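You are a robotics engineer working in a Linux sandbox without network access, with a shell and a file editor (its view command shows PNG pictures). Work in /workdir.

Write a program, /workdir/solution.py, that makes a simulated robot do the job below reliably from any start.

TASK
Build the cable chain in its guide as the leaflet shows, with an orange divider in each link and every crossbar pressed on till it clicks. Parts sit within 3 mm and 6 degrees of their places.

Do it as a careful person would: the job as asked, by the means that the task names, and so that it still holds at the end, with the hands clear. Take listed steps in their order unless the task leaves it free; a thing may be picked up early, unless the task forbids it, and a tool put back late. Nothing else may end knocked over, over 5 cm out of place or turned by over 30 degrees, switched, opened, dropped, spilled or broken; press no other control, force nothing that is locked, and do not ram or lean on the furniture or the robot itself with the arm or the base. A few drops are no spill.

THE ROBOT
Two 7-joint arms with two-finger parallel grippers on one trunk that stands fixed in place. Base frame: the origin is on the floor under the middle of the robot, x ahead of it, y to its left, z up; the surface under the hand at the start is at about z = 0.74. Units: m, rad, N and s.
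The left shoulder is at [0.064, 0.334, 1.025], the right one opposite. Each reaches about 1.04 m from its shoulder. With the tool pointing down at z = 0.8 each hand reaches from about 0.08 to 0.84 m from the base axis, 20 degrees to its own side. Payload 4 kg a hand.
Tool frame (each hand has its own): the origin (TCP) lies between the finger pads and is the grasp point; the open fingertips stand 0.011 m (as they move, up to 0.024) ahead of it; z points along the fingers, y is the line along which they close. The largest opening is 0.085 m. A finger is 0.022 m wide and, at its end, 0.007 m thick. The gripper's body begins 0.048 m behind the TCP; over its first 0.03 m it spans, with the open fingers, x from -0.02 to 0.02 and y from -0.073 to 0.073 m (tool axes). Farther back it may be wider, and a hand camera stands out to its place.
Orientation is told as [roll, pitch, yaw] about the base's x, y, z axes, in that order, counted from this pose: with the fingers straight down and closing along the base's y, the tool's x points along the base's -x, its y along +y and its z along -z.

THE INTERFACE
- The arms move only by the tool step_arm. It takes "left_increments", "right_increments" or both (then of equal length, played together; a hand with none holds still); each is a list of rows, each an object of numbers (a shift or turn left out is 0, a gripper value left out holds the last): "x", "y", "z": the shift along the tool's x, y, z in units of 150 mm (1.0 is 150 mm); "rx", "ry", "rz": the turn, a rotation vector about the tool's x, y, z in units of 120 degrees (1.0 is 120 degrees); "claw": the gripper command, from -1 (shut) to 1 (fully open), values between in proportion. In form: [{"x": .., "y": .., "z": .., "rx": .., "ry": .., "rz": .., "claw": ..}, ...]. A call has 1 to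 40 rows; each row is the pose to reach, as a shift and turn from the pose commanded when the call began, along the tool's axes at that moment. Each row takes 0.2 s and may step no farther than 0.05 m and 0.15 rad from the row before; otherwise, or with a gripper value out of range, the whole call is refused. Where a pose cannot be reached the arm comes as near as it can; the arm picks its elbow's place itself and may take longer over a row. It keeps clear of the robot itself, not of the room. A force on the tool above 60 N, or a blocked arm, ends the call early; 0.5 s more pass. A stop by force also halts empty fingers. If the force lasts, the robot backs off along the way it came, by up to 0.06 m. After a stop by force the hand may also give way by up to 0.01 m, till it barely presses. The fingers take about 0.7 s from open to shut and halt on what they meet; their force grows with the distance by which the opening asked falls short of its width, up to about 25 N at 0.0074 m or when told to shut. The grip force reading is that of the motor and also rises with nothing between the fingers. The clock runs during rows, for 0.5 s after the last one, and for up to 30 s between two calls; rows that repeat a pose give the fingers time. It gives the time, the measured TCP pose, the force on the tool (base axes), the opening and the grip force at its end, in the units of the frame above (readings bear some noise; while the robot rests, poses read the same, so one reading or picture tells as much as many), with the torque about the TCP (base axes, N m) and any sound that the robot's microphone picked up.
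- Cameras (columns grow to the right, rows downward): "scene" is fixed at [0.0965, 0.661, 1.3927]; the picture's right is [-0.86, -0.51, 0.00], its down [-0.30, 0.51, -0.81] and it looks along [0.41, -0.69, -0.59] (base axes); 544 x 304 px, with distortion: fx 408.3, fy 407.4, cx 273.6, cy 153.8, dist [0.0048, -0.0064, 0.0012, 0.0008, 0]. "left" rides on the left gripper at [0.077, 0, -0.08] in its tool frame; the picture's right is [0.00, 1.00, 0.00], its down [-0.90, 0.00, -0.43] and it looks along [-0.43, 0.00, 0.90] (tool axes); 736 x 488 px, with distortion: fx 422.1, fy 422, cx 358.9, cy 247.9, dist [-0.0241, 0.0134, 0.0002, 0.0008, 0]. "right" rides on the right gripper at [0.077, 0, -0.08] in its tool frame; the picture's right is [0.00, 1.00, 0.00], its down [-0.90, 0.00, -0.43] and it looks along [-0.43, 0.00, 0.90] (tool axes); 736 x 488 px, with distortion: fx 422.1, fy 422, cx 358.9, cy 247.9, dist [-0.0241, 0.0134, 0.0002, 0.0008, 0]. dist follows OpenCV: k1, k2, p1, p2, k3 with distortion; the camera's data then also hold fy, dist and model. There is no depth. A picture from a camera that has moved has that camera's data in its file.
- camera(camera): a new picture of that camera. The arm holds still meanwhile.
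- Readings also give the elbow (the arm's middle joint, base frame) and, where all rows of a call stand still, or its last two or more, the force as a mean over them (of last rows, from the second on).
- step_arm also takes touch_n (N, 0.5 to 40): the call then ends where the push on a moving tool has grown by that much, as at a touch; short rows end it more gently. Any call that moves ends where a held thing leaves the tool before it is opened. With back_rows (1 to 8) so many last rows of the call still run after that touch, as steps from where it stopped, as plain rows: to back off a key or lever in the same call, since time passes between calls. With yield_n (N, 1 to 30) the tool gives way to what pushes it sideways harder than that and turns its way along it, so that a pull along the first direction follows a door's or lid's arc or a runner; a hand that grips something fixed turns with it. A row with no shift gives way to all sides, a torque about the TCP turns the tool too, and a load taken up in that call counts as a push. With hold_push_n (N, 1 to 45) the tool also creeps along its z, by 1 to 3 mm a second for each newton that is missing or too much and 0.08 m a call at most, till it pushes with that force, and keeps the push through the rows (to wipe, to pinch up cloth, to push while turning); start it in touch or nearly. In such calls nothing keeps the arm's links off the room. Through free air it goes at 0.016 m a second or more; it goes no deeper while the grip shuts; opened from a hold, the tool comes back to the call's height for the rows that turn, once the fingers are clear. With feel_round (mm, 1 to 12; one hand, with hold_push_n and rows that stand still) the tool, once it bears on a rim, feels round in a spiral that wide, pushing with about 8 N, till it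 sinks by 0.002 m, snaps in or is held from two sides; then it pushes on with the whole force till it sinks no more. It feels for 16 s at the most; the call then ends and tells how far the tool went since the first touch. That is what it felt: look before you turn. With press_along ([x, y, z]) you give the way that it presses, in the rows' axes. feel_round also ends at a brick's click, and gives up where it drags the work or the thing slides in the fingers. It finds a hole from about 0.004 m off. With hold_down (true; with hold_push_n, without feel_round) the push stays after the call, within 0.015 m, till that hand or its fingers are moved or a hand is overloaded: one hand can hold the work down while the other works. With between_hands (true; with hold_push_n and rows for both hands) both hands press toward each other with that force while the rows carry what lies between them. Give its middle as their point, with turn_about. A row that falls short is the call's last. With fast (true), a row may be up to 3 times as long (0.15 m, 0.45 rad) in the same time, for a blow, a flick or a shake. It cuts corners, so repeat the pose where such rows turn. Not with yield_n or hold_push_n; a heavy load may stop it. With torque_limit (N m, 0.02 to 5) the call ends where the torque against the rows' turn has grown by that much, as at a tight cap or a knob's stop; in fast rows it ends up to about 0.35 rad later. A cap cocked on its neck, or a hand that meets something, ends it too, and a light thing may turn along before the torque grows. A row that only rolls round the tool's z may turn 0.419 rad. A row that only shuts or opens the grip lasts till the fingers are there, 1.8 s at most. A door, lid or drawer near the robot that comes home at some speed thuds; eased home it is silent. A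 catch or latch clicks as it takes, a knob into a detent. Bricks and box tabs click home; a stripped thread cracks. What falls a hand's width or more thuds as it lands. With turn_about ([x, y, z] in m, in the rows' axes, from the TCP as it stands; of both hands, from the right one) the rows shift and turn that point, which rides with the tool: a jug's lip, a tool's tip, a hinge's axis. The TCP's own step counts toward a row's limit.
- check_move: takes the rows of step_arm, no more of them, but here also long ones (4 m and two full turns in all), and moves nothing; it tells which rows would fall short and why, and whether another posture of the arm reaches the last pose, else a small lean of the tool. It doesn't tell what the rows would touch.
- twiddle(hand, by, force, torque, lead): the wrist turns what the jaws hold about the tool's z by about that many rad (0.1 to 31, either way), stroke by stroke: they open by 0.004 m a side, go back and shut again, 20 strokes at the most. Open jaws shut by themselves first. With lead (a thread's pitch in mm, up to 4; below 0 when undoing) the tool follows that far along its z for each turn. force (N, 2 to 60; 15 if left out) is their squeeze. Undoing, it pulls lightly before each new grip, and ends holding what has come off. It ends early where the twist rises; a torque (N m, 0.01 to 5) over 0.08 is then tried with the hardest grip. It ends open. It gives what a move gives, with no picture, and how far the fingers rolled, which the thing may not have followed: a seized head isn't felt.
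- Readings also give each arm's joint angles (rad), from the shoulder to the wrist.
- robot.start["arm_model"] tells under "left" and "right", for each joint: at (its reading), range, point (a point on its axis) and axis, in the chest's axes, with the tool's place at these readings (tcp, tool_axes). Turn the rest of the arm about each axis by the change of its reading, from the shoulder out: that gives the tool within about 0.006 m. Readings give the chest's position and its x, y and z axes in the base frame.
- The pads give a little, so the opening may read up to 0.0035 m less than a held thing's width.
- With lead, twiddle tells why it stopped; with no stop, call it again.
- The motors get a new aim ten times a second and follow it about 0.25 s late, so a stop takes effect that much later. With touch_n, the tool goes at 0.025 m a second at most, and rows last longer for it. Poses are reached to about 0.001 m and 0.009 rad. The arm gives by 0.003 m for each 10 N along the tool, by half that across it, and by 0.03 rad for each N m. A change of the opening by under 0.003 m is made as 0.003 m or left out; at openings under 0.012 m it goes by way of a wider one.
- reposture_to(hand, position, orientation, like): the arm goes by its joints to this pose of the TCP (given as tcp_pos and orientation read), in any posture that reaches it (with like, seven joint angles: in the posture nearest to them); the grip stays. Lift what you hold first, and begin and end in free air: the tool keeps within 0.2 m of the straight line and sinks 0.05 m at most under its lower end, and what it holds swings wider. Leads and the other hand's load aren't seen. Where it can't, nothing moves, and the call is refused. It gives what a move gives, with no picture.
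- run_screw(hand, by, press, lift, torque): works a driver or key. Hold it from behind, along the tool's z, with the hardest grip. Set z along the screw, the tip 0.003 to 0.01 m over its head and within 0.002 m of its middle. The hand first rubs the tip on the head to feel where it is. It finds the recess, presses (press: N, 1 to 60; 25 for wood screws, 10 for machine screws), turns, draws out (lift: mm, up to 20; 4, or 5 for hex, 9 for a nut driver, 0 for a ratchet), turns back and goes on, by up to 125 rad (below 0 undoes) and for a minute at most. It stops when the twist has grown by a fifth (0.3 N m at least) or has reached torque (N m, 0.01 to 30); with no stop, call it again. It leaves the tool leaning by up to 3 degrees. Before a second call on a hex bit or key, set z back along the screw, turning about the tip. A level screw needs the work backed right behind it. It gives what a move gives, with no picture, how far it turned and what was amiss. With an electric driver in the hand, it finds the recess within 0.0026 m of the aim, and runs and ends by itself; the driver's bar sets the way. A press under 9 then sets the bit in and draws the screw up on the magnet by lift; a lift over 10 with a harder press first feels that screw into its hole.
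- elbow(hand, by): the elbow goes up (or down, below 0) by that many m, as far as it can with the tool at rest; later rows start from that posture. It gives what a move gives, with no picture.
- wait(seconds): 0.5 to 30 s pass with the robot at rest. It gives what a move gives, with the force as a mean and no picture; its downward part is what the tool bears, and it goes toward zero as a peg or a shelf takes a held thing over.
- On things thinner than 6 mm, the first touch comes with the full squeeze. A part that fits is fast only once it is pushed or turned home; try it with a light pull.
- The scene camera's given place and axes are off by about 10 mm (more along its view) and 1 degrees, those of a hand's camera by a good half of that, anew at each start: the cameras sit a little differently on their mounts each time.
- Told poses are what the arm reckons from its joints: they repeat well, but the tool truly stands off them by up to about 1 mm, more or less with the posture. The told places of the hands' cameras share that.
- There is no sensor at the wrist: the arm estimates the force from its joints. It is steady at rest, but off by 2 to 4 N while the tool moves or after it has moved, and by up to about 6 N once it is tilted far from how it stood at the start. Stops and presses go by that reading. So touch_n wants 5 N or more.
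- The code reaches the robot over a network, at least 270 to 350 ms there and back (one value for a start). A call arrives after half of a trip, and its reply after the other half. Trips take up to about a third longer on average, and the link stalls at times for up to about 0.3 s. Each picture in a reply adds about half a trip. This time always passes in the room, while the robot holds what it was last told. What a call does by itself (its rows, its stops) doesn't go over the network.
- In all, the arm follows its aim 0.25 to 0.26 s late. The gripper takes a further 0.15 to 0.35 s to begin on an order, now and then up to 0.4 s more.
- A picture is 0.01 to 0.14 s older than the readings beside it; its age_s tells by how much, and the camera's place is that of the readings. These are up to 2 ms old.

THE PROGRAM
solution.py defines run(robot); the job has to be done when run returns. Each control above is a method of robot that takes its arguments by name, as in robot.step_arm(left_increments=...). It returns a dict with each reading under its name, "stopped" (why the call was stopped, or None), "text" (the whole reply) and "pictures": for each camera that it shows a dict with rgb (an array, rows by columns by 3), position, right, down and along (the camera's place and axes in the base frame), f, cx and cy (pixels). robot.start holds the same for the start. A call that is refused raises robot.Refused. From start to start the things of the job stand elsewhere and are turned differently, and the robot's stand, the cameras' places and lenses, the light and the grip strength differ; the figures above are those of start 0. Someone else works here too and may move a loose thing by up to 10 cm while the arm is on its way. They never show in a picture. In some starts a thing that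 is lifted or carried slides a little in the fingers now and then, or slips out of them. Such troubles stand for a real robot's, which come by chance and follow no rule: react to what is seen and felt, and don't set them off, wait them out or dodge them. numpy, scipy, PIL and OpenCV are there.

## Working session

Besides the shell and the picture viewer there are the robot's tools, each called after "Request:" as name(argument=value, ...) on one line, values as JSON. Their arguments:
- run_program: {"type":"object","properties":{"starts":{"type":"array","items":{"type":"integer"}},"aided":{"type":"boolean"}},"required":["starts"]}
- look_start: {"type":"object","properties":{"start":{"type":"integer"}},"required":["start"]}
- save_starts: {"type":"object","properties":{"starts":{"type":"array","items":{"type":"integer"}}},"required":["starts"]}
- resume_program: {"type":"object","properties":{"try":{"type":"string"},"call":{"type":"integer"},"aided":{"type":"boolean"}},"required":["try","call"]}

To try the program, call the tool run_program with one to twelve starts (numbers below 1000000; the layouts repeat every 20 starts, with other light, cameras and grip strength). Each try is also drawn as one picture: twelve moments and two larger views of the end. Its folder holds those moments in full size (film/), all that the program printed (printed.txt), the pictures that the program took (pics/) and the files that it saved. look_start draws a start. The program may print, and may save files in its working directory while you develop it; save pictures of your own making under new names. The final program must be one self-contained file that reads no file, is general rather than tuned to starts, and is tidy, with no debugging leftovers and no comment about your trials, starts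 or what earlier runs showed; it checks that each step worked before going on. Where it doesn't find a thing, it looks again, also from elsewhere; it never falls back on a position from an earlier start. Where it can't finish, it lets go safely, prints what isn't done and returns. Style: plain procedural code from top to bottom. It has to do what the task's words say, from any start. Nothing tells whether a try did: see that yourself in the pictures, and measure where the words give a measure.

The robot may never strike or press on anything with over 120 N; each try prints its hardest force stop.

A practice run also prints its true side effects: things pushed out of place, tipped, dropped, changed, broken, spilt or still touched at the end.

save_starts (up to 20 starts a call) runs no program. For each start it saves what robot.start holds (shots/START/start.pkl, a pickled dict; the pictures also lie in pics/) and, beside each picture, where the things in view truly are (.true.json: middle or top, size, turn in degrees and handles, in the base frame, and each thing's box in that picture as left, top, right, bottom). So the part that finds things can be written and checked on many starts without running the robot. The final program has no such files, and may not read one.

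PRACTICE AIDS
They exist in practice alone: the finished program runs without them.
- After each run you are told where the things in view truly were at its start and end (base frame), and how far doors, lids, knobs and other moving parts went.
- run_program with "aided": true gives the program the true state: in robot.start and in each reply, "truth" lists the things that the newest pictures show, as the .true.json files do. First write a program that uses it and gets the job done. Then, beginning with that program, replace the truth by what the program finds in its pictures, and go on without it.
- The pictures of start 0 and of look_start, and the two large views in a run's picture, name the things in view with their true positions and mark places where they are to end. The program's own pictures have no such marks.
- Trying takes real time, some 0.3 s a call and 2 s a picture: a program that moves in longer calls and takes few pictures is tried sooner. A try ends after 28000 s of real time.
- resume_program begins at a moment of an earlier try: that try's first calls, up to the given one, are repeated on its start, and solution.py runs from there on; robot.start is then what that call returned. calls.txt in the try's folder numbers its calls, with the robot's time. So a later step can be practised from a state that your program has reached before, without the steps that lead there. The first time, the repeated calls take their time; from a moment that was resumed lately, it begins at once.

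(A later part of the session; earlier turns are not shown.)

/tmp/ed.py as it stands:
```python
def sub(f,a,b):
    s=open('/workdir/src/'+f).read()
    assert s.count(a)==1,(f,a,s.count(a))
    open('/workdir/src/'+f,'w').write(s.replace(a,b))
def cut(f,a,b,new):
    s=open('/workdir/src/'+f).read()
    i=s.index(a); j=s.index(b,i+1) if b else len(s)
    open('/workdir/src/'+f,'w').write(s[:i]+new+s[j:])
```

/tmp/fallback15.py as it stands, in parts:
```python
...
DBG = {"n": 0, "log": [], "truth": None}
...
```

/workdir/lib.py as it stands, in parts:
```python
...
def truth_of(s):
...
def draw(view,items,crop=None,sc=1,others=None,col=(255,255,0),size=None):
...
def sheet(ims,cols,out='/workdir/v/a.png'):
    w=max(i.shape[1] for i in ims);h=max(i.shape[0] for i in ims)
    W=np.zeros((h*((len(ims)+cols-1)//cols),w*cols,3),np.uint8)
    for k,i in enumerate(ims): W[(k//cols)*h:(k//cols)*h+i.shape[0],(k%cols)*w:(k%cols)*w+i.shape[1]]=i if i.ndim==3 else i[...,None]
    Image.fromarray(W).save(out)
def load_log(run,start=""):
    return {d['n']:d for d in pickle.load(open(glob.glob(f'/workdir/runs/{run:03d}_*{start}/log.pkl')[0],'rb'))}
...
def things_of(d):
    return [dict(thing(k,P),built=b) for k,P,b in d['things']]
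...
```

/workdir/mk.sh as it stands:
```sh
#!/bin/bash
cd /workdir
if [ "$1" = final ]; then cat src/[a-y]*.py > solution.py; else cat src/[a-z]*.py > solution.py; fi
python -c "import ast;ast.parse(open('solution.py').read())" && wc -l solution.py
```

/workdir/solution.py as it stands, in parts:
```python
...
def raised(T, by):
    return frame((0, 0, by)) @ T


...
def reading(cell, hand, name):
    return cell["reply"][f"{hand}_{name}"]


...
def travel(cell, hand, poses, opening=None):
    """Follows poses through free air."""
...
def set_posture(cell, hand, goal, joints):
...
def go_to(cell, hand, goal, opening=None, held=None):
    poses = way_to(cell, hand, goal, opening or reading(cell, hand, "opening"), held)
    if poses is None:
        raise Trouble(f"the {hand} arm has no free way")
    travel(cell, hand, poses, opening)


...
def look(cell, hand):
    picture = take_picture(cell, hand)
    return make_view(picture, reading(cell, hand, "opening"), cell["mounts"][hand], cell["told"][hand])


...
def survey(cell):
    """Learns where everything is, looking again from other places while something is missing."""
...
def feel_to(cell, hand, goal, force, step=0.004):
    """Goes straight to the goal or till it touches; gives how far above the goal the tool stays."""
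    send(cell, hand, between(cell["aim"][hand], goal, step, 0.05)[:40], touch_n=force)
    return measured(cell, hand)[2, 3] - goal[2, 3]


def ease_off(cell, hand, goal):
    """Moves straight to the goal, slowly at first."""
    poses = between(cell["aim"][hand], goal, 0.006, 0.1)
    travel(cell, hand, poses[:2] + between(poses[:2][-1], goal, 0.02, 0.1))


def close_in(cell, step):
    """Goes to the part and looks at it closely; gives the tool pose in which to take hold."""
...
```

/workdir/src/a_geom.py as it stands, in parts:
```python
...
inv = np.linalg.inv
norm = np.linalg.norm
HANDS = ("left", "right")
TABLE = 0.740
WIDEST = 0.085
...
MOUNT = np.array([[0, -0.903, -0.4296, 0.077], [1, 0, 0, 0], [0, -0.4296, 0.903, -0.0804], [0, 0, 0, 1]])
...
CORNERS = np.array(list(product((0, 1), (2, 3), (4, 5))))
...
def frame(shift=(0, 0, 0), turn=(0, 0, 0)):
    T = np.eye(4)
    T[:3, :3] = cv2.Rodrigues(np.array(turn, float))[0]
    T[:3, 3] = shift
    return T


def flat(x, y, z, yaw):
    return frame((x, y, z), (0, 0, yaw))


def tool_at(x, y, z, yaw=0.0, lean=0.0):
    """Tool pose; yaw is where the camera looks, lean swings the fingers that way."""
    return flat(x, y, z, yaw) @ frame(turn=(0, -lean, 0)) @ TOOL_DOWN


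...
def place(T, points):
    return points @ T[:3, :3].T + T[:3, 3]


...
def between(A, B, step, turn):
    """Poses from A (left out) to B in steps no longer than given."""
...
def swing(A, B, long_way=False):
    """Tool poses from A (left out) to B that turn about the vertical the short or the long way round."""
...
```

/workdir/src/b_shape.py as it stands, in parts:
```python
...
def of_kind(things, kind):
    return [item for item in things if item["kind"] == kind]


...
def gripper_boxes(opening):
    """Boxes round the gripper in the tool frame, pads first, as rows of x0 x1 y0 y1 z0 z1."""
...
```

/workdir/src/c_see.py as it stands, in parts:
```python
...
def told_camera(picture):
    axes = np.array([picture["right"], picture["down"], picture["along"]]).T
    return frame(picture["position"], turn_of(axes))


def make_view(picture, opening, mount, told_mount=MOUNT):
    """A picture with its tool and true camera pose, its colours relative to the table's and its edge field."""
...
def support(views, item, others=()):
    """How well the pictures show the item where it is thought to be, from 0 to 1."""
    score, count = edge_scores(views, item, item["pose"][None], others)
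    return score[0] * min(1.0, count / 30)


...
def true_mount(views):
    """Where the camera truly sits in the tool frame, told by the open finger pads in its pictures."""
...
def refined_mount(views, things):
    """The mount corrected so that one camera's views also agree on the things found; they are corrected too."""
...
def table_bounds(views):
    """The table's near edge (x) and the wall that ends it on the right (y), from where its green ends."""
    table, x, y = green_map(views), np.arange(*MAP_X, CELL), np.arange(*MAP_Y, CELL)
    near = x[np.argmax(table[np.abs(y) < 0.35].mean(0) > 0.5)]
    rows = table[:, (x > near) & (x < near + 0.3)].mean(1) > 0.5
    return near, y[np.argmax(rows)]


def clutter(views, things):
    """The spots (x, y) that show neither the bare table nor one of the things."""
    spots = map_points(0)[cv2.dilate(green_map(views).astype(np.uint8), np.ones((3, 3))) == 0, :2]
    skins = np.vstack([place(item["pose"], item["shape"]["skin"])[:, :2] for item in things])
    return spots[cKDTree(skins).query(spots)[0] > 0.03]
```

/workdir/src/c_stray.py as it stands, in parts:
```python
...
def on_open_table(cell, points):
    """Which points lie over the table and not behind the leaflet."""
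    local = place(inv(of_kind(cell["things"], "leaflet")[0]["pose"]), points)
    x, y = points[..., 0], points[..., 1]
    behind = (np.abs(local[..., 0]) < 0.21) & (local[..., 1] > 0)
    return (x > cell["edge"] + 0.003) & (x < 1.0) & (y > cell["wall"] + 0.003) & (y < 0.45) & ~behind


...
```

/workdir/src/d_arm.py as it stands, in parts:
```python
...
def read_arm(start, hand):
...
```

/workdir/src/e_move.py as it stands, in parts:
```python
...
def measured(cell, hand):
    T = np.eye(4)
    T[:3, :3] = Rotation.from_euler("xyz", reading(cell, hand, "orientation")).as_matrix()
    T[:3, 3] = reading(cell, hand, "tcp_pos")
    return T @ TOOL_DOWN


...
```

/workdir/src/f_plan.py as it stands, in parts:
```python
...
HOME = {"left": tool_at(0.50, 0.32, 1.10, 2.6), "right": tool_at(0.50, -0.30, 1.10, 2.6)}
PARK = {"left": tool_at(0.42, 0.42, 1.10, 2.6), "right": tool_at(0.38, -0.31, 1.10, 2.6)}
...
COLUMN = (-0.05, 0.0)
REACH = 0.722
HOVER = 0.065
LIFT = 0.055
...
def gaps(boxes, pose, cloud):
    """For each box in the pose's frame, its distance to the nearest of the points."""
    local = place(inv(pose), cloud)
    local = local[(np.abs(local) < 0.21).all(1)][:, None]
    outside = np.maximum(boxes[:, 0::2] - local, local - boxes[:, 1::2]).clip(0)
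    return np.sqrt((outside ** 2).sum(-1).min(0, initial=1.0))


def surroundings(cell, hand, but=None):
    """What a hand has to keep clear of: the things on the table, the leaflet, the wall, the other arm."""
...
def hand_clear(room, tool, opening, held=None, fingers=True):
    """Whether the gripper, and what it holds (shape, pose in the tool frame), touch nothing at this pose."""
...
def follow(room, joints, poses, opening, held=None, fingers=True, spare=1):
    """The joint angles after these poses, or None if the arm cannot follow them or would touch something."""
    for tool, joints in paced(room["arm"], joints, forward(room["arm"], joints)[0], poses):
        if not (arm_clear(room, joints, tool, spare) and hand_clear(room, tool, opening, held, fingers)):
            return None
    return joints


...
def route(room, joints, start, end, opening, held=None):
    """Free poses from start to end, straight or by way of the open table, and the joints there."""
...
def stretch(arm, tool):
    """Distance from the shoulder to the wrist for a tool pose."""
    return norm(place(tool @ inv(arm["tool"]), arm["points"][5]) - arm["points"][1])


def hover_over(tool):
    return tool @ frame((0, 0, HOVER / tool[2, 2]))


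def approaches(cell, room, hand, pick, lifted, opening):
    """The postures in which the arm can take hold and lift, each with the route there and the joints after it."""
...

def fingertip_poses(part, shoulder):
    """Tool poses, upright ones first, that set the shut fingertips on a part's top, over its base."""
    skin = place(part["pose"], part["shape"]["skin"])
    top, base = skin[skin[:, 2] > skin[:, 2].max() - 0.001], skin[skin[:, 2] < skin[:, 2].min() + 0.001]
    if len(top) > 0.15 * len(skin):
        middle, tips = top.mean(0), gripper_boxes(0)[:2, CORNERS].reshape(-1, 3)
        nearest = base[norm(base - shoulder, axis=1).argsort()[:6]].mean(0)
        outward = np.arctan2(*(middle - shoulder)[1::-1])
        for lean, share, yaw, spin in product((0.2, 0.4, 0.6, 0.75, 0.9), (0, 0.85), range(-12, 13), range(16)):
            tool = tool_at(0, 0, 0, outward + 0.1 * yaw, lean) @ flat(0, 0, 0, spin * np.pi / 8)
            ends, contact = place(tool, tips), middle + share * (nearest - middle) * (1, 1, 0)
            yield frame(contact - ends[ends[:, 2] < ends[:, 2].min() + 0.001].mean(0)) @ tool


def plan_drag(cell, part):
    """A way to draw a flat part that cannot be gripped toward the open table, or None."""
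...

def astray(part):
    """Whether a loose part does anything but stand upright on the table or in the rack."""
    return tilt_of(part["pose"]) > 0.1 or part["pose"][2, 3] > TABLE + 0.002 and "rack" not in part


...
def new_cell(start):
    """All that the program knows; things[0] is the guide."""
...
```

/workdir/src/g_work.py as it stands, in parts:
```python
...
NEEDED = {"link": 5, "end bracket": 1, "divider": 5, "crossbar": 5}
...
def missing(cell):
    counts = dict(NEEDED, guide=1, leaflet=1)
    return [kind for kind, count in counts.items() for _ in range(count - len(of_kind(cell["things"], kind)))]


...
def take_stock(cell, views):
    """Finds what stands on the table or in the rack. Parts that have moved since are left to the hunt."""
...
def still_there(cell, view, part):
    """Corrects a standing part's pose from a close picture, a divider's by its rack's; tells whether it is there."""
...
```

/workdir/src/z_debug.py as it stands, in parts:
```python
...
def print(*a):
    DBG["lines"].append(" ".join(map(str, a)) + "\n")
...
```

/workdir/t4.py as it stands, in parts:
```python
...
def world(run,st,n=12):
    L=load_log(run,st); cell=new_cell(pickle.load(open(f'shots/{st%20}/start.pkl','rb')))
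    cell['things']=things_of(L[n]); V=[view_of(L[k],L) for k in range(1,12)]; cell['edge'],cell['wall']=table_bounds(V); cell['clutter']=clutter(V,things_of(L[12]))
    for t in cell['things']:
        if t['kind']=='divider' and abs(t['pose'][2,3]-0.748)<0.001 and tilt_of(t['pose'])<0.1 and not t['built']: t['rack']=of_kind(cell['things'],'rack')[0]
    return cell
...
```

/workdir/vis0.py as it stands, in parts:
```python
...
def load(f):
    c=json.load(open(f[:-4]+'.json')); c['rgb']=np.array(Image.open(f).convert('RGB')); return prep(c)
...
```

```bash
cd /workdir && cat > t33.py <<'E'
from t4 import *
L=load_log(25,81)
cell=world(25,81)
cell['things']=things_of(L[70])
part=[t for t in cell['things'] if t['kind']=='crossbar' and not t['built']][0]
lf=of_kind(cell['things'],'leaflet')[0]
print('part',part['pose'][:3,3],np.degrees(np.arctan2(part['pose'][1,0],part['pose'][0,0])),'leaflet',lf['pose'][:3,3],np.degrees(np.arctan2(lf['pose'][1,0],lf['pose'][0,0])),place(lf['pose'],np.array([[210,0,0],[-210,0,0],[210,149,265]])/1000),cell['wall'])
if __name__=='__main__':
    t0=time.time();p=plan_drag(cell,part);print(time.time()-t0)
    g=p['grasp']['pose']; tips=gripper_boxes(0)[:2, CORNERS].reshape(-1, 3)
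    e=place(g,tips); print((e[np.argsort(e[:,2])[:6]]*1000).round(1))
    print((part['pose']@g).round(3), (inv(part['pose'])@p['goal'])[:3,3])
    room=surroundings(cell,'right',but=part); print(stretch(room['arm'],part['pose']@g))
E
python t33.py
```

```text
part [ 0.899 -0.517  0.74 ] 53.74675590318375 leaflet [ 0.808 -0.236  0.74 ] -96.0090746197488 [[ 0.786 -0.445  0.74 ]
 [ 0.83  -0.027  0.74 ]
 [ 0.934 -0.46   1.005]] -0.5875000000000014
1.8178775310516357
[[ -0.    1.7  14. ]
 [  5.9   1.3  16.6]
 [  5.9   1.3  16.6]
 [ 11.9   0.9  19.1]
 [ -5.3 -17.7  22.7]
 [  0.7 -18.2  25.3]]
[[-0.573  0.594  0.565  0.894]
 [ 0.715  0.699 -0.008 -0.52 ]
 [-0.399  0.399 -0.825  0.78 ]
 [ 0.     0.     0.     1.   ]] [-0.041  0.056  0.   ]
0.6815722408184767
```

```bash
cd /workdir && cat >> lib.py <<'E'
def pics_of(run,st):
    out=[]
    for f in sorted(glob.glob(f'/workdir/runs/{run:03d}_start{st}/pics/*.png')):
        n,h=f.split('/')[-1][:-4].split('_')
        if int(n): out.append(dict(json.load(open(f[:-4]+'.json')),rgb=np.array(Image.open(f))[...,:3],n=int(n),hand=h))
    return out
def world_from_pics(run,st):
    import os
    f=f'/workdir/v/w{run}_{st}.pkl'
    cell=new_cell(pickle.load(open(f'/workdir/shots/{st%20}/start.pkl','rb')))
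    if not os.path.exists(f):
        P=pics_of(run,st)[:11]
        m={h:true_mount([make_view(p,WIDEST,MOUNT) for p in P if p['hand']==h]) for h in HANDS}
        taken={h:[make_view(p,WIDEST,m[h]) for p in P if p['hand']==h] for h in HANDS}; V=taken['left']+taken['right']
        take_stock(cell,V); m={h:refined_mount(taken[h],cell['things']) for h in HANDS}; cell['things']=[]; take_stock(cell,V)
        pickle.dump(dict(things=[(t['kind'],t['pose'],t['built']) for t in cell['things']],mounts=m,edge=cell['edge'],wall=cell['wall'],clutter=clutter(V,cell['things'])),open(f,'wb'))
    D=pickle.load(open(f,'rb')); cell.update(D); cell['things']=things_of(D)
    for t in of_kind(cell['things'],'divider'): t['rack']=of_kind(cell['things'],'rack')[0]
    return cell
E
cat > t34.py <<'E'
from t4 import *
cell=world_from_pics(30,2001)
print(missing(cell))
part=max(of_kind(cell['things'],'crossbar'),key=lambda t:t['pose'][0,3])
cell['things']=[t for t in cell['things'] if t is part or t['kind'] not in NEEDED]
lf=of_kind(cell['things'],'leaflet')[0]
print('part',part['pose'][:3,3],np.degrees(np.arctan2(part['pose'][1,0],part['pose'][0,0])),'leaflet',lf['pose'][:3,3],np.degrees(np.arctan2(lf['pose'][1,0],lf['pose'][0,0])),place(lf['pose'],np.array([[210,0,0],[-210,0,0],[210,149,265]])/1000),cell['wall'])
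if __name__=='__main__':
    t0=time.time();p=plan_drag(cell,part);print(time.time()-t0)
    g=p['grasp']['pose']; tips=gripper_boxes(0)[:2, CORNERS].reshape(-1, 3)
    e=place(g,tips); print((e[np.argsort(e[:,2])[:6]]*1000).round(1))
    print((part['pose']@g).round(3), (inv(part['pose'])@p['goal'])[:3,3])
    room=surroundings(cell,'right',but=part); print(stretch(room['arm'],part['pose']@g))
    pic=[p for p in pics_of(30,2001) if p['n']==729][0]
    v=make_view(pic,0,cell['mounts']['right']); print(v['tool'])
    P=part['pose'].copy(); print(still_there(cell,v,part), (inv(P)@part['pose']))
    sheet([draw(v,[part],60,size=700)],1)
E
python t34.py
```

```text
[]
part [ 0.9   -0.518  0.74 ] 53.79880223925741 leaflet [ 0.814 -0.236  0.74 ] -94.83338171812048 [[ 0.796 -0.445  0.74 ]
 [ 0.831 -0.027  0.74 ]
 [ 0.944 -0.458  1.005]] -0.5875000000000014
0.9958357810974121
[[ -0.    1.7  14. ]
 [  5.9   0.7  16.6]
 [  5.9   0.7  16.6]
 [ 11.7  -0.3  19.1]
 [ -7.2 -17.1  22.7]
 [ -1.3 -18.1  25.3]]
[[-0.499  0.661  0.561  0.895]
 [ 0.769  0.636 -0.065 -0.519]
 [-0.399  0.399 -0.825  0.78 ]
 [ 0.     0.     0.     1.   ]] [-0.041  0.056  0.   ]
0.6783947178703632
[[-0.432  0.448  0.783  0.791]
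 [ 0.71   0.704 -0.011 -0.513]
 [-0.556  0.551 -0.622  0.843]
 [ 0.     0.     0.     1.   ]]
True [[ 1.    -0.003  0.     0.001]
 [ 0.003  1.     0.     0.001]
 [-0.    -0.     1.    -0.   ]
 [ 0.     0.     0.     1.   ]]
```

Request:
save_starts(starts=[2001])

```text
shots/2001: start.pkl, pics/000_scene.true.json, pics/000_right.true.json, pics/000_left.true.json
```

```bash
cd /workdir && python - <<'E'
from lib import *
for s in (1,2001):
    st=pickle.load(open(f'shots/{s}/start.pkl','rb'))
    print(s,st['chest position'],st['chest axes'],read_arm(st,'right')['points'][1])
    seen=set()
    for c in ('scene','left','right'):
        for t in json.load(open(f'/workdir/shots/{s}/pics/000_{c}.true.json'))['things']:
            if ('leaflet' in t['name'] or t['centre'][0]>0.88) and t['name'] not in seen: seen.add(t['name']);print('  ',{k:v for k,v in t.items() if k!='box'})
E
cat > t35.py <<'E'
from t4 import *
cell=world_from_pics(30,2001)
P=pics_of(30,2001)
print([(p['n'],p['hand'][0]) for p in P if p['n']>560])
E
python t35.py
```

```text
1 [0.0001, -0.0001, 1.0247] [[1.0, 0.0004, 0.0], [-0.0004, 1.0, 0.0], [0.0, 0.0, 1.0]] [ 0.063 -0.335  1.025]
   {'name': 'crossbar', 'centre': [0.9, -0.516, 0.747], 'size': [0.018, 0.058, 0.014], 'yaw': 54.0, 'tilt': 0, 'foot_top_z': [0.74, 0.754]}
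2001 [0.0001, -0.0001, 1.0247] [[1.0, 0.0, 0.0], [0.0, 1.0, 0.0], [0.0, 0.0, 1.0]] [ 0.061 -0.335  1.025]
   {'name': 'crossbar', 'centre': [0.9, -0.517, 0.747], 'size': [0.018, 0.058, 0.014], 'yaw': 54.0, 'tilt': 0, 'foot_top_z': [0.74, 0.754]}
[(561, 'l'), (565, 'r'), (567, 'r'), (569, 'r'), (571, 'r'), (574, 'r'), (579, 'r'), (582, 'r'), (584, 'r'), (586, 'r'), (592, 'l'), (607, 'l'), (609, 'l'), (612, 'l'), (614, 'l'), (616, 'l'), (618, 'l'), (622, 'r'), (624, 'r'), (626, 'r'), (628, 'r'), (631, 'r'), (637, 'l'), (639, 'l'), (641, 'l'), (643, 'l'), (648, 'r'), (655, 'r'), (669, 'r'), (677, 'r'), (693, 'r'), (706, 'r'), (713, 'r'), (729, 'r'), (743, 'l'), (745, 'l'), (748, 'l'), (750, 'l'), (752, 'l'), (754, 'l'), (758, 'r'), (760, 'r'), (762, 'r'), (764, 'r'), (767, 'r')]
```

```bash
cd /workdir && cat > t36.py <<'E'
from t4 import *
cell=world_from_pics(30,2001)
st=new_cell(pickle.load(open('shots/2001/start.pkl','rb')))
for k in ('arms','postures','parked'): cell[k]=st[k]
P=pics_of(30,2001)
V=[make_view(p,WIDEST,cell['mounts'][p['hand']]) for p in P if 607<=p['n']<=631]
print(len(V),table_bounds(V),cell['edge'],cell['wall'])
V0=[make_view(p,WIDEST,cell['mounts'][p['hand']]) for p in P[:11]]
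lf=of_kind(cell['things'],'leaflet')[0]
print(support(V0,lf,cell['things']))
part=max(of_kind(cell['things'],'crossbar'),key=lambda t:t['pose'][0,3])
cell['things']=[t for t in cell['things'] if t is part or t['kind'] not in NEEDED]
for wall in (cell['wall'],table_bounds(V)[1]):
    cell['wall']=wall
    t0=time.time();p=plan_drag(cell,part);print(time.time()-t0)
    g=p['grasp']['pose']; tips=gripper_boxes(0)[:2, CORNERS].reshape(-1, 3)
    e=place(g,tips); print((e[np.argsort(e[:,2])[:1]]*1000).round(1),(part['pose']@g)[2,2])
sheet([draw(V0[k],[lf],size=736) for k in (3,4,7,8)],2)
E
python t36.py
```

```text
11 (np.float64(0.4400000000000002), np.float64(-0.5850000000000014)) 0.4400000000000002 -0.5875000000000014
0.6670036763632782
0.9864976406097412
[[-0.   1.7 14. ]] -0.8253356149096783
0.9636240005493164
[[-0.   1.7 14. ]] -0.8253356149096783
```

View /workdir/v/a.png

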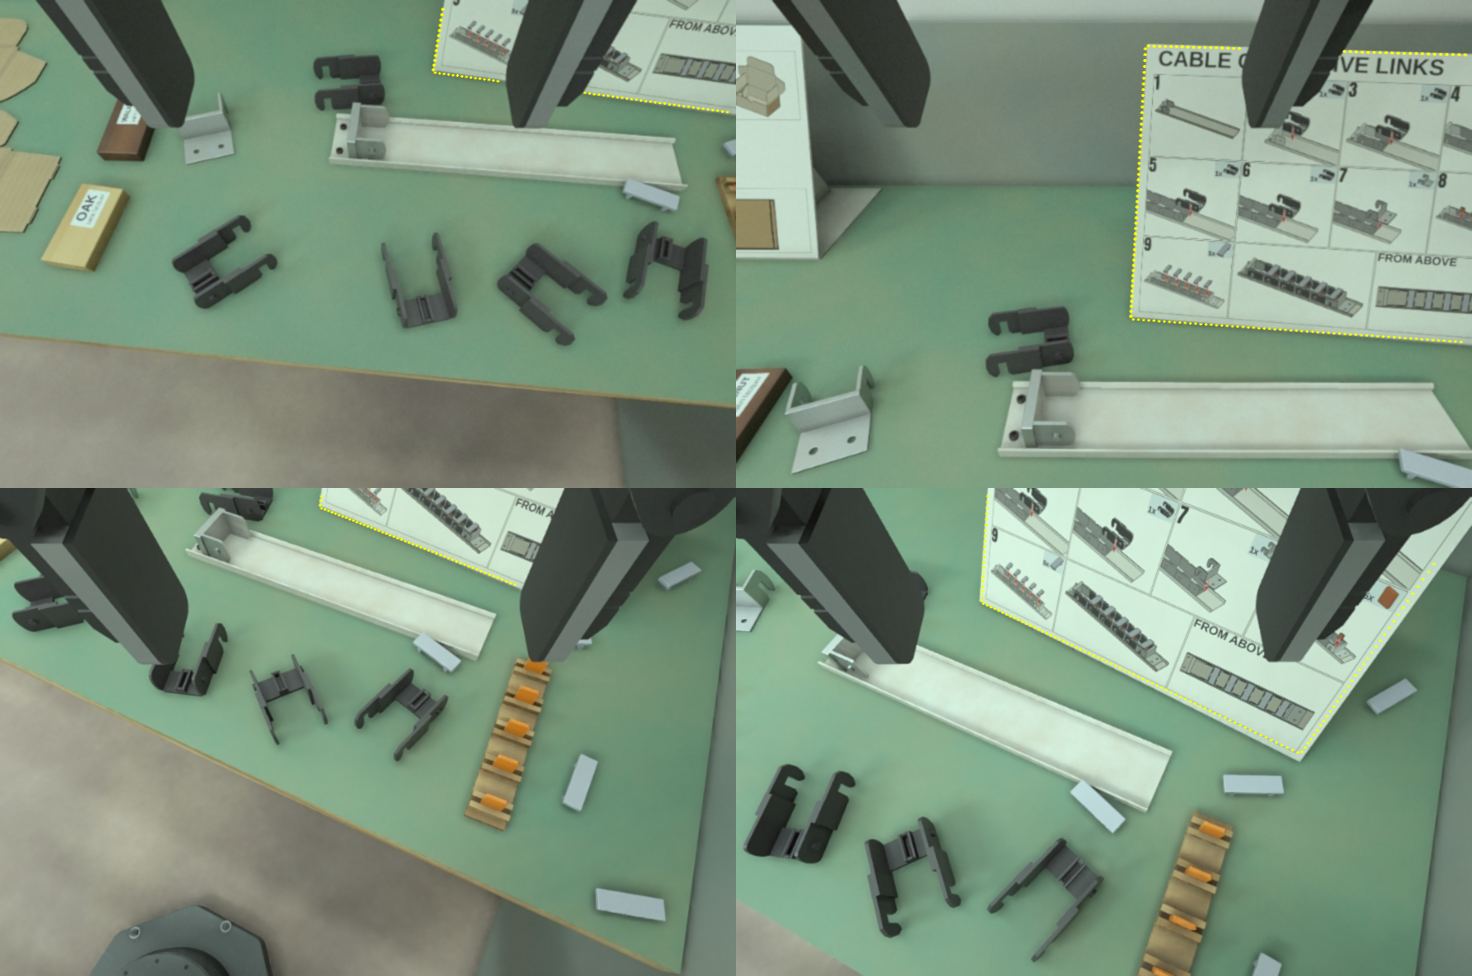

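```bash
cd /workdir && python - <<'E'
import re
s=open('lib.py').read()
i=s.index('def world_from_pics')
s=s[:i]+'''def world_from_pics(run,st):
    import os
    f=f'/workdir/v/w{run}_{st}.pkl'
    start=pickle.load(open(f'/workdir/shots/{st}/start.pkl','rb'))
    cell=new_cell(start)
    cell['told']={h:inv(measured(cell,h))@told_camera(start['pictures'][h]) for h in HANDS}
    if not os.path.exists(f):
        P=pics_of(run,st)[:11]
        m={h:true_mount([make_view(p,WIDEST,MOUNT) for p in P if p['hand']==h]) for h in HANDS}
        taken={h:[make_view(p,WIDEST,m[h],cell['told'][h]) for p in P if p['hand']==h] for h in HANDS}; V=taken['left']+taken['right']
        take_stock(cell,V); m={h:refined_mount(taken[h],cell['things']) for h in HANDS}; cell['things']=[]; take_stock(cell,V)
        pickle.dump(dict(things=[(t['kind'],t['pose'],t['built']) for t in cell['things']],mounts=m,edge=cell['edge'],wall=cell['wall'],clutter=clutter(V,cell['things'])),open(f,'wb'))
    D=pickle.load(open(f,'rb')); cell.update(D); cell['things']=things_of(D)
    for t in of_kind(cell['things'],'divider'): t['rack']=of_kind(cell['things'],'rack')[0]
    return cell
'''
open('lib.py','w').write(s)
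E
rm v/w30_2001.pkl; python t34.py | head -3; cat > t37.py <<'E'
from lib import *
import os
R={}
for f in sorted(glob.glob('runs/0[12]*/log.pkl')):
    run=int(f[5:8]); st=int(f.split('start')[1].split('/')[0].split('_')[0]) if 'start' in f else None
    if run<18 or st is None: continue
    try: L=pickle.load(open(f,'rb'))
    except Exception: continue
    lf=[P for k,P,b in L[-1]['things'] if k=='leaflet']
    if lf: R.setdefault(st%20,[]).append((run,st,(lf[0][:2,3]*1000).round().tolist(),round(float(np.degrees(np.arctan2(lf[0][1,0],lf[0][0,0]))),1),round(L[-1]['bounds'][1]*1000) if 'bounds' in L[-1] else 0))
for k in sorted(R):
    t=[t for t in truth_of(k) if t['kind']=='leaflet']
    print(k,[((t['pose'][:2,3]*1000).round().tolist(),round(float(np.degrees(np.arctan2(t['pose'][1,0],t['pose'][0,0]))),1)) for t in t[:1]],R[k])
E
python t37.py
```

```text
[]
part [ 0.899 -0.517  0.74 ] 53.980140548802574 leaflet [ 0.809 -0.236  0.74 ] -96.20250329424945 [[ 0.786 -0.444  0.74 ]
 [ 0.832 -0.027  0.74 ]
0 [] [(27, 120, [600.0, -25.0], -89.5, -485)]
1 [([806.0, -235.0], -96.0)] [(25, 81, [808.0, -236.0], -96.0, -588)]
2 [] [(18, 62, [719.0, -28.0], -92.2, -485), (25, 82, [718.0, -29.0], -92.2, -485)]
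3 [] [(26, 103, [637.0, -71.0], -90.4, -488)]
4 [] [(27, 124, [807.0, -135.0], -97.1, -533), (28, 124, [809.0, -136.0], -96.8, -535)]
5 [] [(18, 65, [809.0, -39.0], -98.5, -485), (25, 85, [809.0, -37.0], -98.2, -485), (26, 105, [808.0, -39.0], -98.2, -488)]
6 [] [(29, 146, [694.0, 3.0], -88.4, -538)]
7 [] [(27, 127, [804.0, -169.0], -94.6, -585)]
8 [] [(29, 148, [760.0, 29.0], -103.6, -535)]
9 [] [(29, 149, [728.0, 56.0], -93.9, -483)]
10 [] [(27, 130, [679.0, -28.0], -85.7, -535)]
11 [] [(28, 131, [690.0, 44.0], -97.0, -535)]
13 [] [(18, 73, [753.0, 50.0], -87.3, -485), (25, 93, [752.0, 50.0], -87.2, -485)]
14 [] [(28, 134, [858.0, 14.0], -103.6, -485)]
15 [] [(28, 135, [770.0, -20.0], -86.4, -488)]
16 [] [(26, 96, [625.0, -57.0], -90.9, -535)]
17 [] [(26, 97, [850.0, 68.0], -95.4, -488)]
18 [] [(18, 78, [655.0, -69.0], -93.5, -488), (26, 98, [655.0, -69.0], -93.6, -485)]
19 [] [(26, 99, [848.0, 47.0], -83.0, -485)]
```

```bash
cd /workdir && python t34.py; cat > t38.py <<'E'
from t34 import *
room=surroundings(cell,'right',but=part)
import collections
res=collections.OrderedDict()
skin = place(part["pose"], part["shape"]["skin"])
for wall in (-0.585,-0.5825):
  room['wall']=wall
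  for back in (0,0.004,0.007):
    res={}
    tips=gripper_boxes(0)[:2, CORNERS].reshape(-1, 3)
    contact=place(part['pose'],np.array([0,0,0.014]))+(back,0,0)
    outward = np.arctan2(*(contact - room['arm']['points'][1])[1::-1])
    for lean,yaw,spin in product((0.4,0.5,0.6,0.75,0.9,1.0),range(-8,9),range(16)):
        tool = tool_at(0, 0, 0, outward + 0.1 * yaw, lean) @ flat(0, 0, 0, spin * np.pi / 8)
        ends=place(tool,tips); tool=frame(contact - ends[ends[:, 2] < ends[:, 2].min() + 0.001].mean(0)) @ tool
        hover=hover_over(tool)
        if max(stretch(room["arm"], tool), stretch(room["arm"], hover)) < REACH and all(hand_clear(room, t, 0) for t in between(hover, tool, 0.01, 1)[::-1]):
            res.setdefault(lean,[]).append((yaw,spin,len(approaches(cell,room,'right',tool,tool,0))))
    print(wall,back,res,flush=True)
E
python t38.py | tail -6
```

```text
[]
part [ 0.899 -0.517  0.74 ] 53.980140548802574 leaflet [ 0.809 -0.236  0.74 ] -96.20250329424945 [[ 0.786 -0.444  0.74 ]
 [ 0.832 -0.027  0.74 ]
 [ 0.934 -0.461  1.005]] -0.5850000000000014
13.793471813201904
[[ -5.5  16.2  14. ]
 [ -0.1  16.6  17.6]
 [ -0.1  16.6  17.6]
 [  5.3  16.9  21.2]
 [-12.6  -0.6  26.1]
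 [ -7.2  -0.3  29.7]]
[[-0.43   0.449  0.783  0.872]
 [ 0.713  0.701 -0.01  -0.515]
 [-0.554  0.554 -0.622  0.778]
 [ 0.     0.     0.     1.   ]] [-0.041  0.057  0.   ]
0.5980762232052799
[[-0.432  0.448  0.783  0.791]
 [ 0.71   0.704 -0.011 -0.513]
 [-0.556  0.551 -0.622  0.843]
 [ 0.     0.     0.     1.   ]]
True [[ 1.    -0.001  0.     0.001]
 [ 0.001  1.     0.     0.001]
 [-0.    -0.     1.    -0.   ]
 [ 0.     0.     0.     1.   ]]
-0.585 0 {}
-0.585 0.004 {}
-0.585 0.007 {}
-0.5825 0 {}
-0.5825 0.004 {}
-0.5825 0.007 {}
```

```bash
cd /workdir && cat > t39.py <<'E'
from t34 import *
room=surroundings(cell,'right',but=part)
tips=gripper_boxes(0)[:2, CORNERS].reshape(-1, 3)
def clearance(tool,opening=0):
    boxes=gripper_boxes(opening); c=place(tool,boxes[:,CORNERS])
    w=c[...,1].min(1)-room['wall']; g=gaps(boxes,tool,room['leaflet']); t=c[...,2].min(1)-TABLE
    return np.array([w.min()+0.003,g.min(),t[4:].min()-0.002]),(w.argmin(),g.argmin(),4+t[4:].argmin())
for back in (0,0.005):
  contact=place(part['pose'],np.array([0,0,0.014]))+(back,0,0)
  for lean in (0.3,0.45,0.6,0.75,0.9,1.0,1.1,1.2):
    R=[]
    for yaw,spin in product(np.arange(-0.8,0.4,0.05),np.arange(48)*np.pi/24):
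        tool = tool_at(0, 0, 0, yaw, lean) @ flat(0, 0, 0, spin)
        ends=place(tool,tips); tool=frame(contact - ends[ends[:, 2] < ends[:, 2].min() + 0.001].mean(0)) @ tool
        c,w=clearance(tool)
        if c.min()>-0.002:
            h=min(clearance(T)[0].min() for T in between(hover_over(tool),tool,0.02,1))
            R.append((round(c.min()*1000,1),round(h*1000,1),round(yaw,2),round(np.degrees(spin)),(c*1000).round().tolist(),[int(a) for a in w],round(stretch(room['arm'],tool),3)))
    print(back,lean,*[str(r).replace('np.float64','') for r in sorted(R,key=lambda r:-min(r[:2]))[:2]],flush=True)
E
python t39.py | tail -16; sed -n '/def gripper_boxes/,$p' src/b_shape.py | head -3
```

```text
0 0.3 ((8.4), (8.4), (-0.05), 38, [9.0, 8.0, 42.0], [6, 9, 5], (0.775)) ((7.3), (7.3), (-0.2), 30, [9.0, 7.0, 43.0], [6, 9, 5], (0.771))
0 0.45 ((9.6), (9.6), (0.0), 45, [10.0, 10.0, 37.0], [6, 9, 5], (0.729)) ((7.7), (7.7), (0.05), 52, [9.0, 8.0, 36.0], [9, 9, 5], (0.731))
0 0.6 ((9.6), (9.6), (0.0), 45, [10.0, 13.0, 32.0], [6, 9, 5], (0.686)) ((9.0), (9.0), (-0.05), 45, [13.0, 9.0, 32.0], [6, 9, 5], (0.684))
0 0.75 ((10.6), (10.6), (0.0), 52, [11.0, 11.0, 25.0], [9, 9, 5], (0.648)) ((10.3), (10.3), (-0.05), 45, [13.0, 10.0, 26.0], [6, 9, 5], (0.645))
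0 0.9 ((10.6), (10.6), (0.0), 52, [11.0, 11.0, 15.0], [9, 9, 6], (0.616)) ((9.6), (9.6), (0.0), 45, [10.0, 11.0, 19.0], [6, 6, 6], (0.616))
0 1.0 ((9.0), (9.0), (0.0), 45, [10.0, 10.0, 9.0], [6, 9, 9], (0.6)) ((6.9), (6.9), (-0.05), 45, [13.0, 7.0, 9.0], [6, 9, 9], (0.596))
0 1.1 ((7.6), (7.6), (0.0), 142, [10.0, 10.0, 8.0], [6, 9, 6], (0.586)) ((6.7), (6.7), (-0.05), 142, [12.0, 7.0, 8.0], [6, 6, 6], (0.582))
0 1.2 ((4.8), (4.8), (-0.05), 150, [7.0, 5.0, 6.0], [6, 6, 6], (0.575)) ((4.7), (4.7), (0.0), 150, [5.0, 9.0, 6.0], [6, 6, 6], (0.58))
0.005 0.3 ((7.3), (7.3), (-0.25), 22, [8.0, 7.0, 43.0], [6, 9, 5], (0.776)) ((7.1), (7.0), (-0.45), 188, [8.0, 7.0, 45.0], [10, 8, 4], (0.779))
0.005 0.45 ((6.7), (6.7), (0.0), 38, [7.0, 14.0, 38.0], [6, 9, 5], (0.734)) ((6.1), (6.1), (0.0), 45, [10.0, 6.0, 37.0], [6, 9, 5], (0.734))
0.005 0.6 ((9.5), (9.5), (0.0), 45, [10.0, 9.0, 32.0], [6, 9, 5], (0.691)) ((6.7), (6.7), (0.0), 38, [7.0, 16.0, 33.0], [6, 9, 5], (0.691))
0.005 0.75 ((9.6), (9.6), (0.0), 45, [10.0, 10.0, 26.0], [6, 9, 5], (0.652)) ((9.8), (6.7), (-0.05), 38, [10.0, 10.0, 27.0], [6, 9, 5], (0.649))
0.005 0.9 ((8.6), (8.6), (0.0), 45, [10.0, 9.0, 19.0], [6, 9, 6], (0.621)) ((6.7), (6.7), (0.0), 38, [7.0, 9.0, 16.0], [6, 6, 9], (0.621))
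0.005 1.0 ((5.8), (5.8), (0.0), 45, [10.0, 6.0, 9.0], [6, 9, 9], (0.604)) ((5.1), (5.1), (0.0), 52, [11.0, 5.0, 6.0], [9, 9, 6], (0.605))
0.005 1.1 ((6.1), (6.1), (0.0), 142, [10.0, 6.0, 8.0], [6, 9, 6], (0.591)) ((4.8), (4.8), (-0.05), 150, [7.0, 5.0, 13.0], [6, 6, 6], (0.588))
0.005 1.2 ((5.1), (5.1), (-0.05), 150, [7.0, 5.0, 6.0], [6, 6, 6], (0.58)) ((4.7), (4.7), (0.0), 150, [5.0, 9.0, 6.0], [6, 6, 6], (0.584))
def gripper_boxes(opening):
    """Boxes round the gripper in the tool frame, pads first, as rows of x0 x1 y0 y1 z0 z1."""
    w, tip = 500 * opening, 1000 * tip_ahead(opening)
```

```bash
cd /workdir && python - <<'E'
exec(open('/tmp/ed.py').read())
cut('f_plan.py','def fingertip_poses','def astray','''def fingertip_poses(room, contact):
    """Free tool poses, upright ones first, that set the shut fingertips on a point."""
    tips = gripper_boxes(0)[:2, CORNERS].reshape(-1, 3)
    outward = np.arctan2(*(contact - room["arm"]["points"][1])[1::-1])
    for lean, yaw, spin in product((0.2, 0.4, 0.6, 0.7, 0.8, 0.9), sorted(range(-30, 31), key=abs), range(40)):
        tool = tool_at(0, 0, 0, outward + 0.035 * yaw, lean) @ flat(0, 0, 0, spin * np.pi / 20)
        ends = place(tool, tips)
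        tool = frame(contact - ends[ends[:, 2] < ends[:, 2].min() + 0.001].mean(0)) @ tool
        if max(stretch(room["arm"], T) for T in (tool, hover_over(tool))) < REACH and hand_clear(room, tool, 0):
            yield tool


def drag_shifts(cell, room, skin, contact):
    """Free shifts, best first, by which a part with these surface points can be drawn without tipping over."""
    base = ConvexHull(skin[skin[:, 2] < skin[:, 2].min() + 0.001, :2]).equations
    shifts = []
    for length, angle in product((0.07, 0.15), np.arange(16) * np.pi / 8):
        way = np.array([np.cos(angle), np.sin(angle), 0])
        bearing = contact + 0.85 * (contact[2] - TABLE) * way
        if ((base @ (*bearing[:2], 1) < 0).all() and on_open_table(cell, skin + 1.2 * length * way).all()
                and all(room["plan"].query((skin + s * way)[:, :2])[0].min() > 0.003
                        for s in np.linspace(0.1, 1, 10) * length)):
            shifts.append(length * way)
    return sorted(shifts, key=lambda shift: norm((contact + shift)[:2] - MIDDLE))[:6]


def plan_drag(cell, part):
    """A way to draw a flat part that cannot be gripped toward the open table, or None."""
    hand = "left" if part["pose"][1, 3] > 0 else "right"
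    room, skin = surroundings(cell, hand, but=part), place(part["pose"], part["shape"]["skin"])
    top = skin[skin[:, 2] > skin[:, 2].max() - 0.001]
    away = np.r_[top.mean(0)[:2] - MIDDLE, 0]
    for behind in (0.003, 0) if len(top) > 0.15 * len(skin) else ():
        contact = top.mean(0) + behind * away / norm(away)
        shifts = drag_shifts(cell, room, skin, contact)
        for tool in fingertip_poses(room, contact) if shifts else []:
            for (posture, approach, joints), shift in product(approaches(cell, room, hand, tool, tool, 0), shifts):
                hover, end, leave = hover_over(tool), frame(shift) @ tool, frame(shift) @ hover_over(tool)
                joints = follow(room, joints, swing(tool, end) + swing(end, leave), 0)
                if joints is not None and route(room, joints, leave, PARK[hand], 0)[0]:
                    return {"hand": hand, "part": part, "way": "drag", "goal": frame(shift) @ part["pose"],
                            "grasp": {"pose": inv(part["pose"]) @ tool, "opening": 0}, "posture": posture,
                            "approach": approach, "lifted": hover, "above": leave, "carry": swing(hover, leave)}
    return None


''')
sub('f_plan.py','REACH = 0.722\n','MIDDLE = (0.5, 0.0)\nREACH = 0.722\n')
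E
cat > t40.py <<'E'
from t34 import *
tips=gripper_boxes(0)[:2, CORNERS].reshape(-1, 3)
P0=lf['pose'].copy()
for wall,d in product((-0.585,-0.5825),((0,0),(0,-0.002),(-0.003,-0.002))):
    cell['wall']=wall; lf['pose']=frame((*d,0))@P0
    t0=time.time();p=plan_drag(cell,part)
    if not p: print(wall,d,'NONE',time.time()-t0); continue
    g=p['grasp']['pose']; e=place(g,tips)
    print(wall,d,round(time.time()-t0),(e[np.argsort(e[:,2])[0]]*1000).round(1),(part['pose']@g)[:3,2],(p['goal']-part['pose'])[:2,3],flush=True)
E
python t40.py | tail -6
```

```text
-0.585 (0, 0) 7 [-0.9 -1.1 14. ] [ 0.715 -0.054 -0.697] [-0.15  0.  ]
-0.585 (0, -0.002) 6 [-0.9 -1.1 14. ] [ 0.715 -0.054 -0.697] [-0.15  0.  ]
-0.585 (-0.003, -0.002) 5 [-0.9 -1.1 14. ] [ 0.717 -0.029 -0.697] [-0.15  0.  ]
-0.5825 (0, 0) 4 [-0.9 -1.1 14. ] [ 0.715 -0.054 -0.697] [-0.15  0.  ]
-0.5825 (0, -0.002) 4 [-0.9 -1.1 14. ] [ 0.715 -0.054 -0.697] [-0.15  0.  ]
-0.5825 (-0.003, -0.002) NONE 7.725436210632324
```

```bash
cd /workdir && python - <<'E'
exec(open('/tmp/ed.py').read())
sub('f_plan.py','''    away = np.r_[top.mean(0)[:2] - MIDDLE, 0]
    for behind in (0.003, 0) if len(top) > 0.15 * len(skin) else ():
        contact = top.mean(0) + behind * away / norm(away)
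''','''    middle = (top.min(0) + top.max(0)) / 2
    away = np.r_[middle[:2] - MIDDLE, 0]
    for behind in (0.003, 0, -0.003) if len(top) > 0.15 * len(skin) else ():
        contact = middle + behind * away / norm(away)
''')
E
python t40.py | tail -6
cat > /tmp/x_drag.py <<'E'

_drag0 = drag
def drag(cell, step, tool):
    _drag0(cell, step, tool)
def _run(robot):
    cell = dict(new_cell(robot.start), robot=robot)
    for hand, y in (("right", -0.3), ("left", 0.22)):
        start = cell["aim"][hand]
        travel(cell, hand, swing(start, frame((0.5, y, 1.1) - start[:3, 3]) @ start))
        set_posture(cell, hand, HOME[hand], cell["postures"][hand][0])
        go_to(cell, hand, PARK[hand])
    survey(cell)
    part = max(of_kind(cell["things"], "crossbar"), key=lambda t: t["pose"][0, 3])
    step = plan_drag(cell, part); DBG["step"] = step
    hand = "right"
    print("plan", cell["wall"], (part["pose"] @ step["grasp"]["pose"])[:3, 2], (step["goal"] - part["pose"])[:2, 3])
    tool = close_in(cell, step)
    feel_to(cell, hand, raised(tool, 0.005), 8)
    s = feel_to(cell, hand, raised(tool, -0.004), 6, 0.001)
    print("short", round(s, 4), reading(cell, hand, "contact_force"))
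    start = cell["aim"][hand]
    poses = between(start, step["goal"] @ inv(step["part"]["pose"]) @ start, 0.005, 1)
    for k in range(0, len(poses), 6):
        travel(cell, hand, poses[k:k + 6]); look(cell, hand)
        t = min([t for t in DBG["truth"] if t["name"] == "crossbar"], key=lambda t: t["centre"][1] + abs(t["centre"][0] - 0.8))
        print("F", reading(cell, hand, "contact_force"), t["centre"], t["yaw"], t["tilt"])
    ease_off(cell, hand, raised(cell["aim"][hand], 0.008))
    travel(cell, hand, swing(cell["aim"][hand], step["above"])); look(cell, hand)
    go_to(cell, hand, PARK[hand])
E
./mk.sh; cat /tmp/x_drag.py >> solution.py
```

```text
-0.585 (0, 0) 4 [ 0.3 -2.1 13.5] [ 0.644 -0.025 -0.765] [-0.15  0.  ]
-0.585 (0, -0.002) 2 [ 0.3 -2.1 13.5] [ 0.644 -0.025 -0.765] [-0.15  0.  ]
-0.585 (-0.003, -0.002) NONE 14.801321744918823
-0.5825 (0, 0) 9 [ 1.1  0.8 13.5] [ 0.715 -0.052 -0.697] [-0.15  0.  ]
-0.5825 (0, -0.002) 6 [ 1.1  0.8 13.5] [ 0.717 -0.027 -0.697] [-0.15  0.  ]
-0.5825 (-0.003, -0.002) NONE 9.971888780593872
1889 solution.py
```

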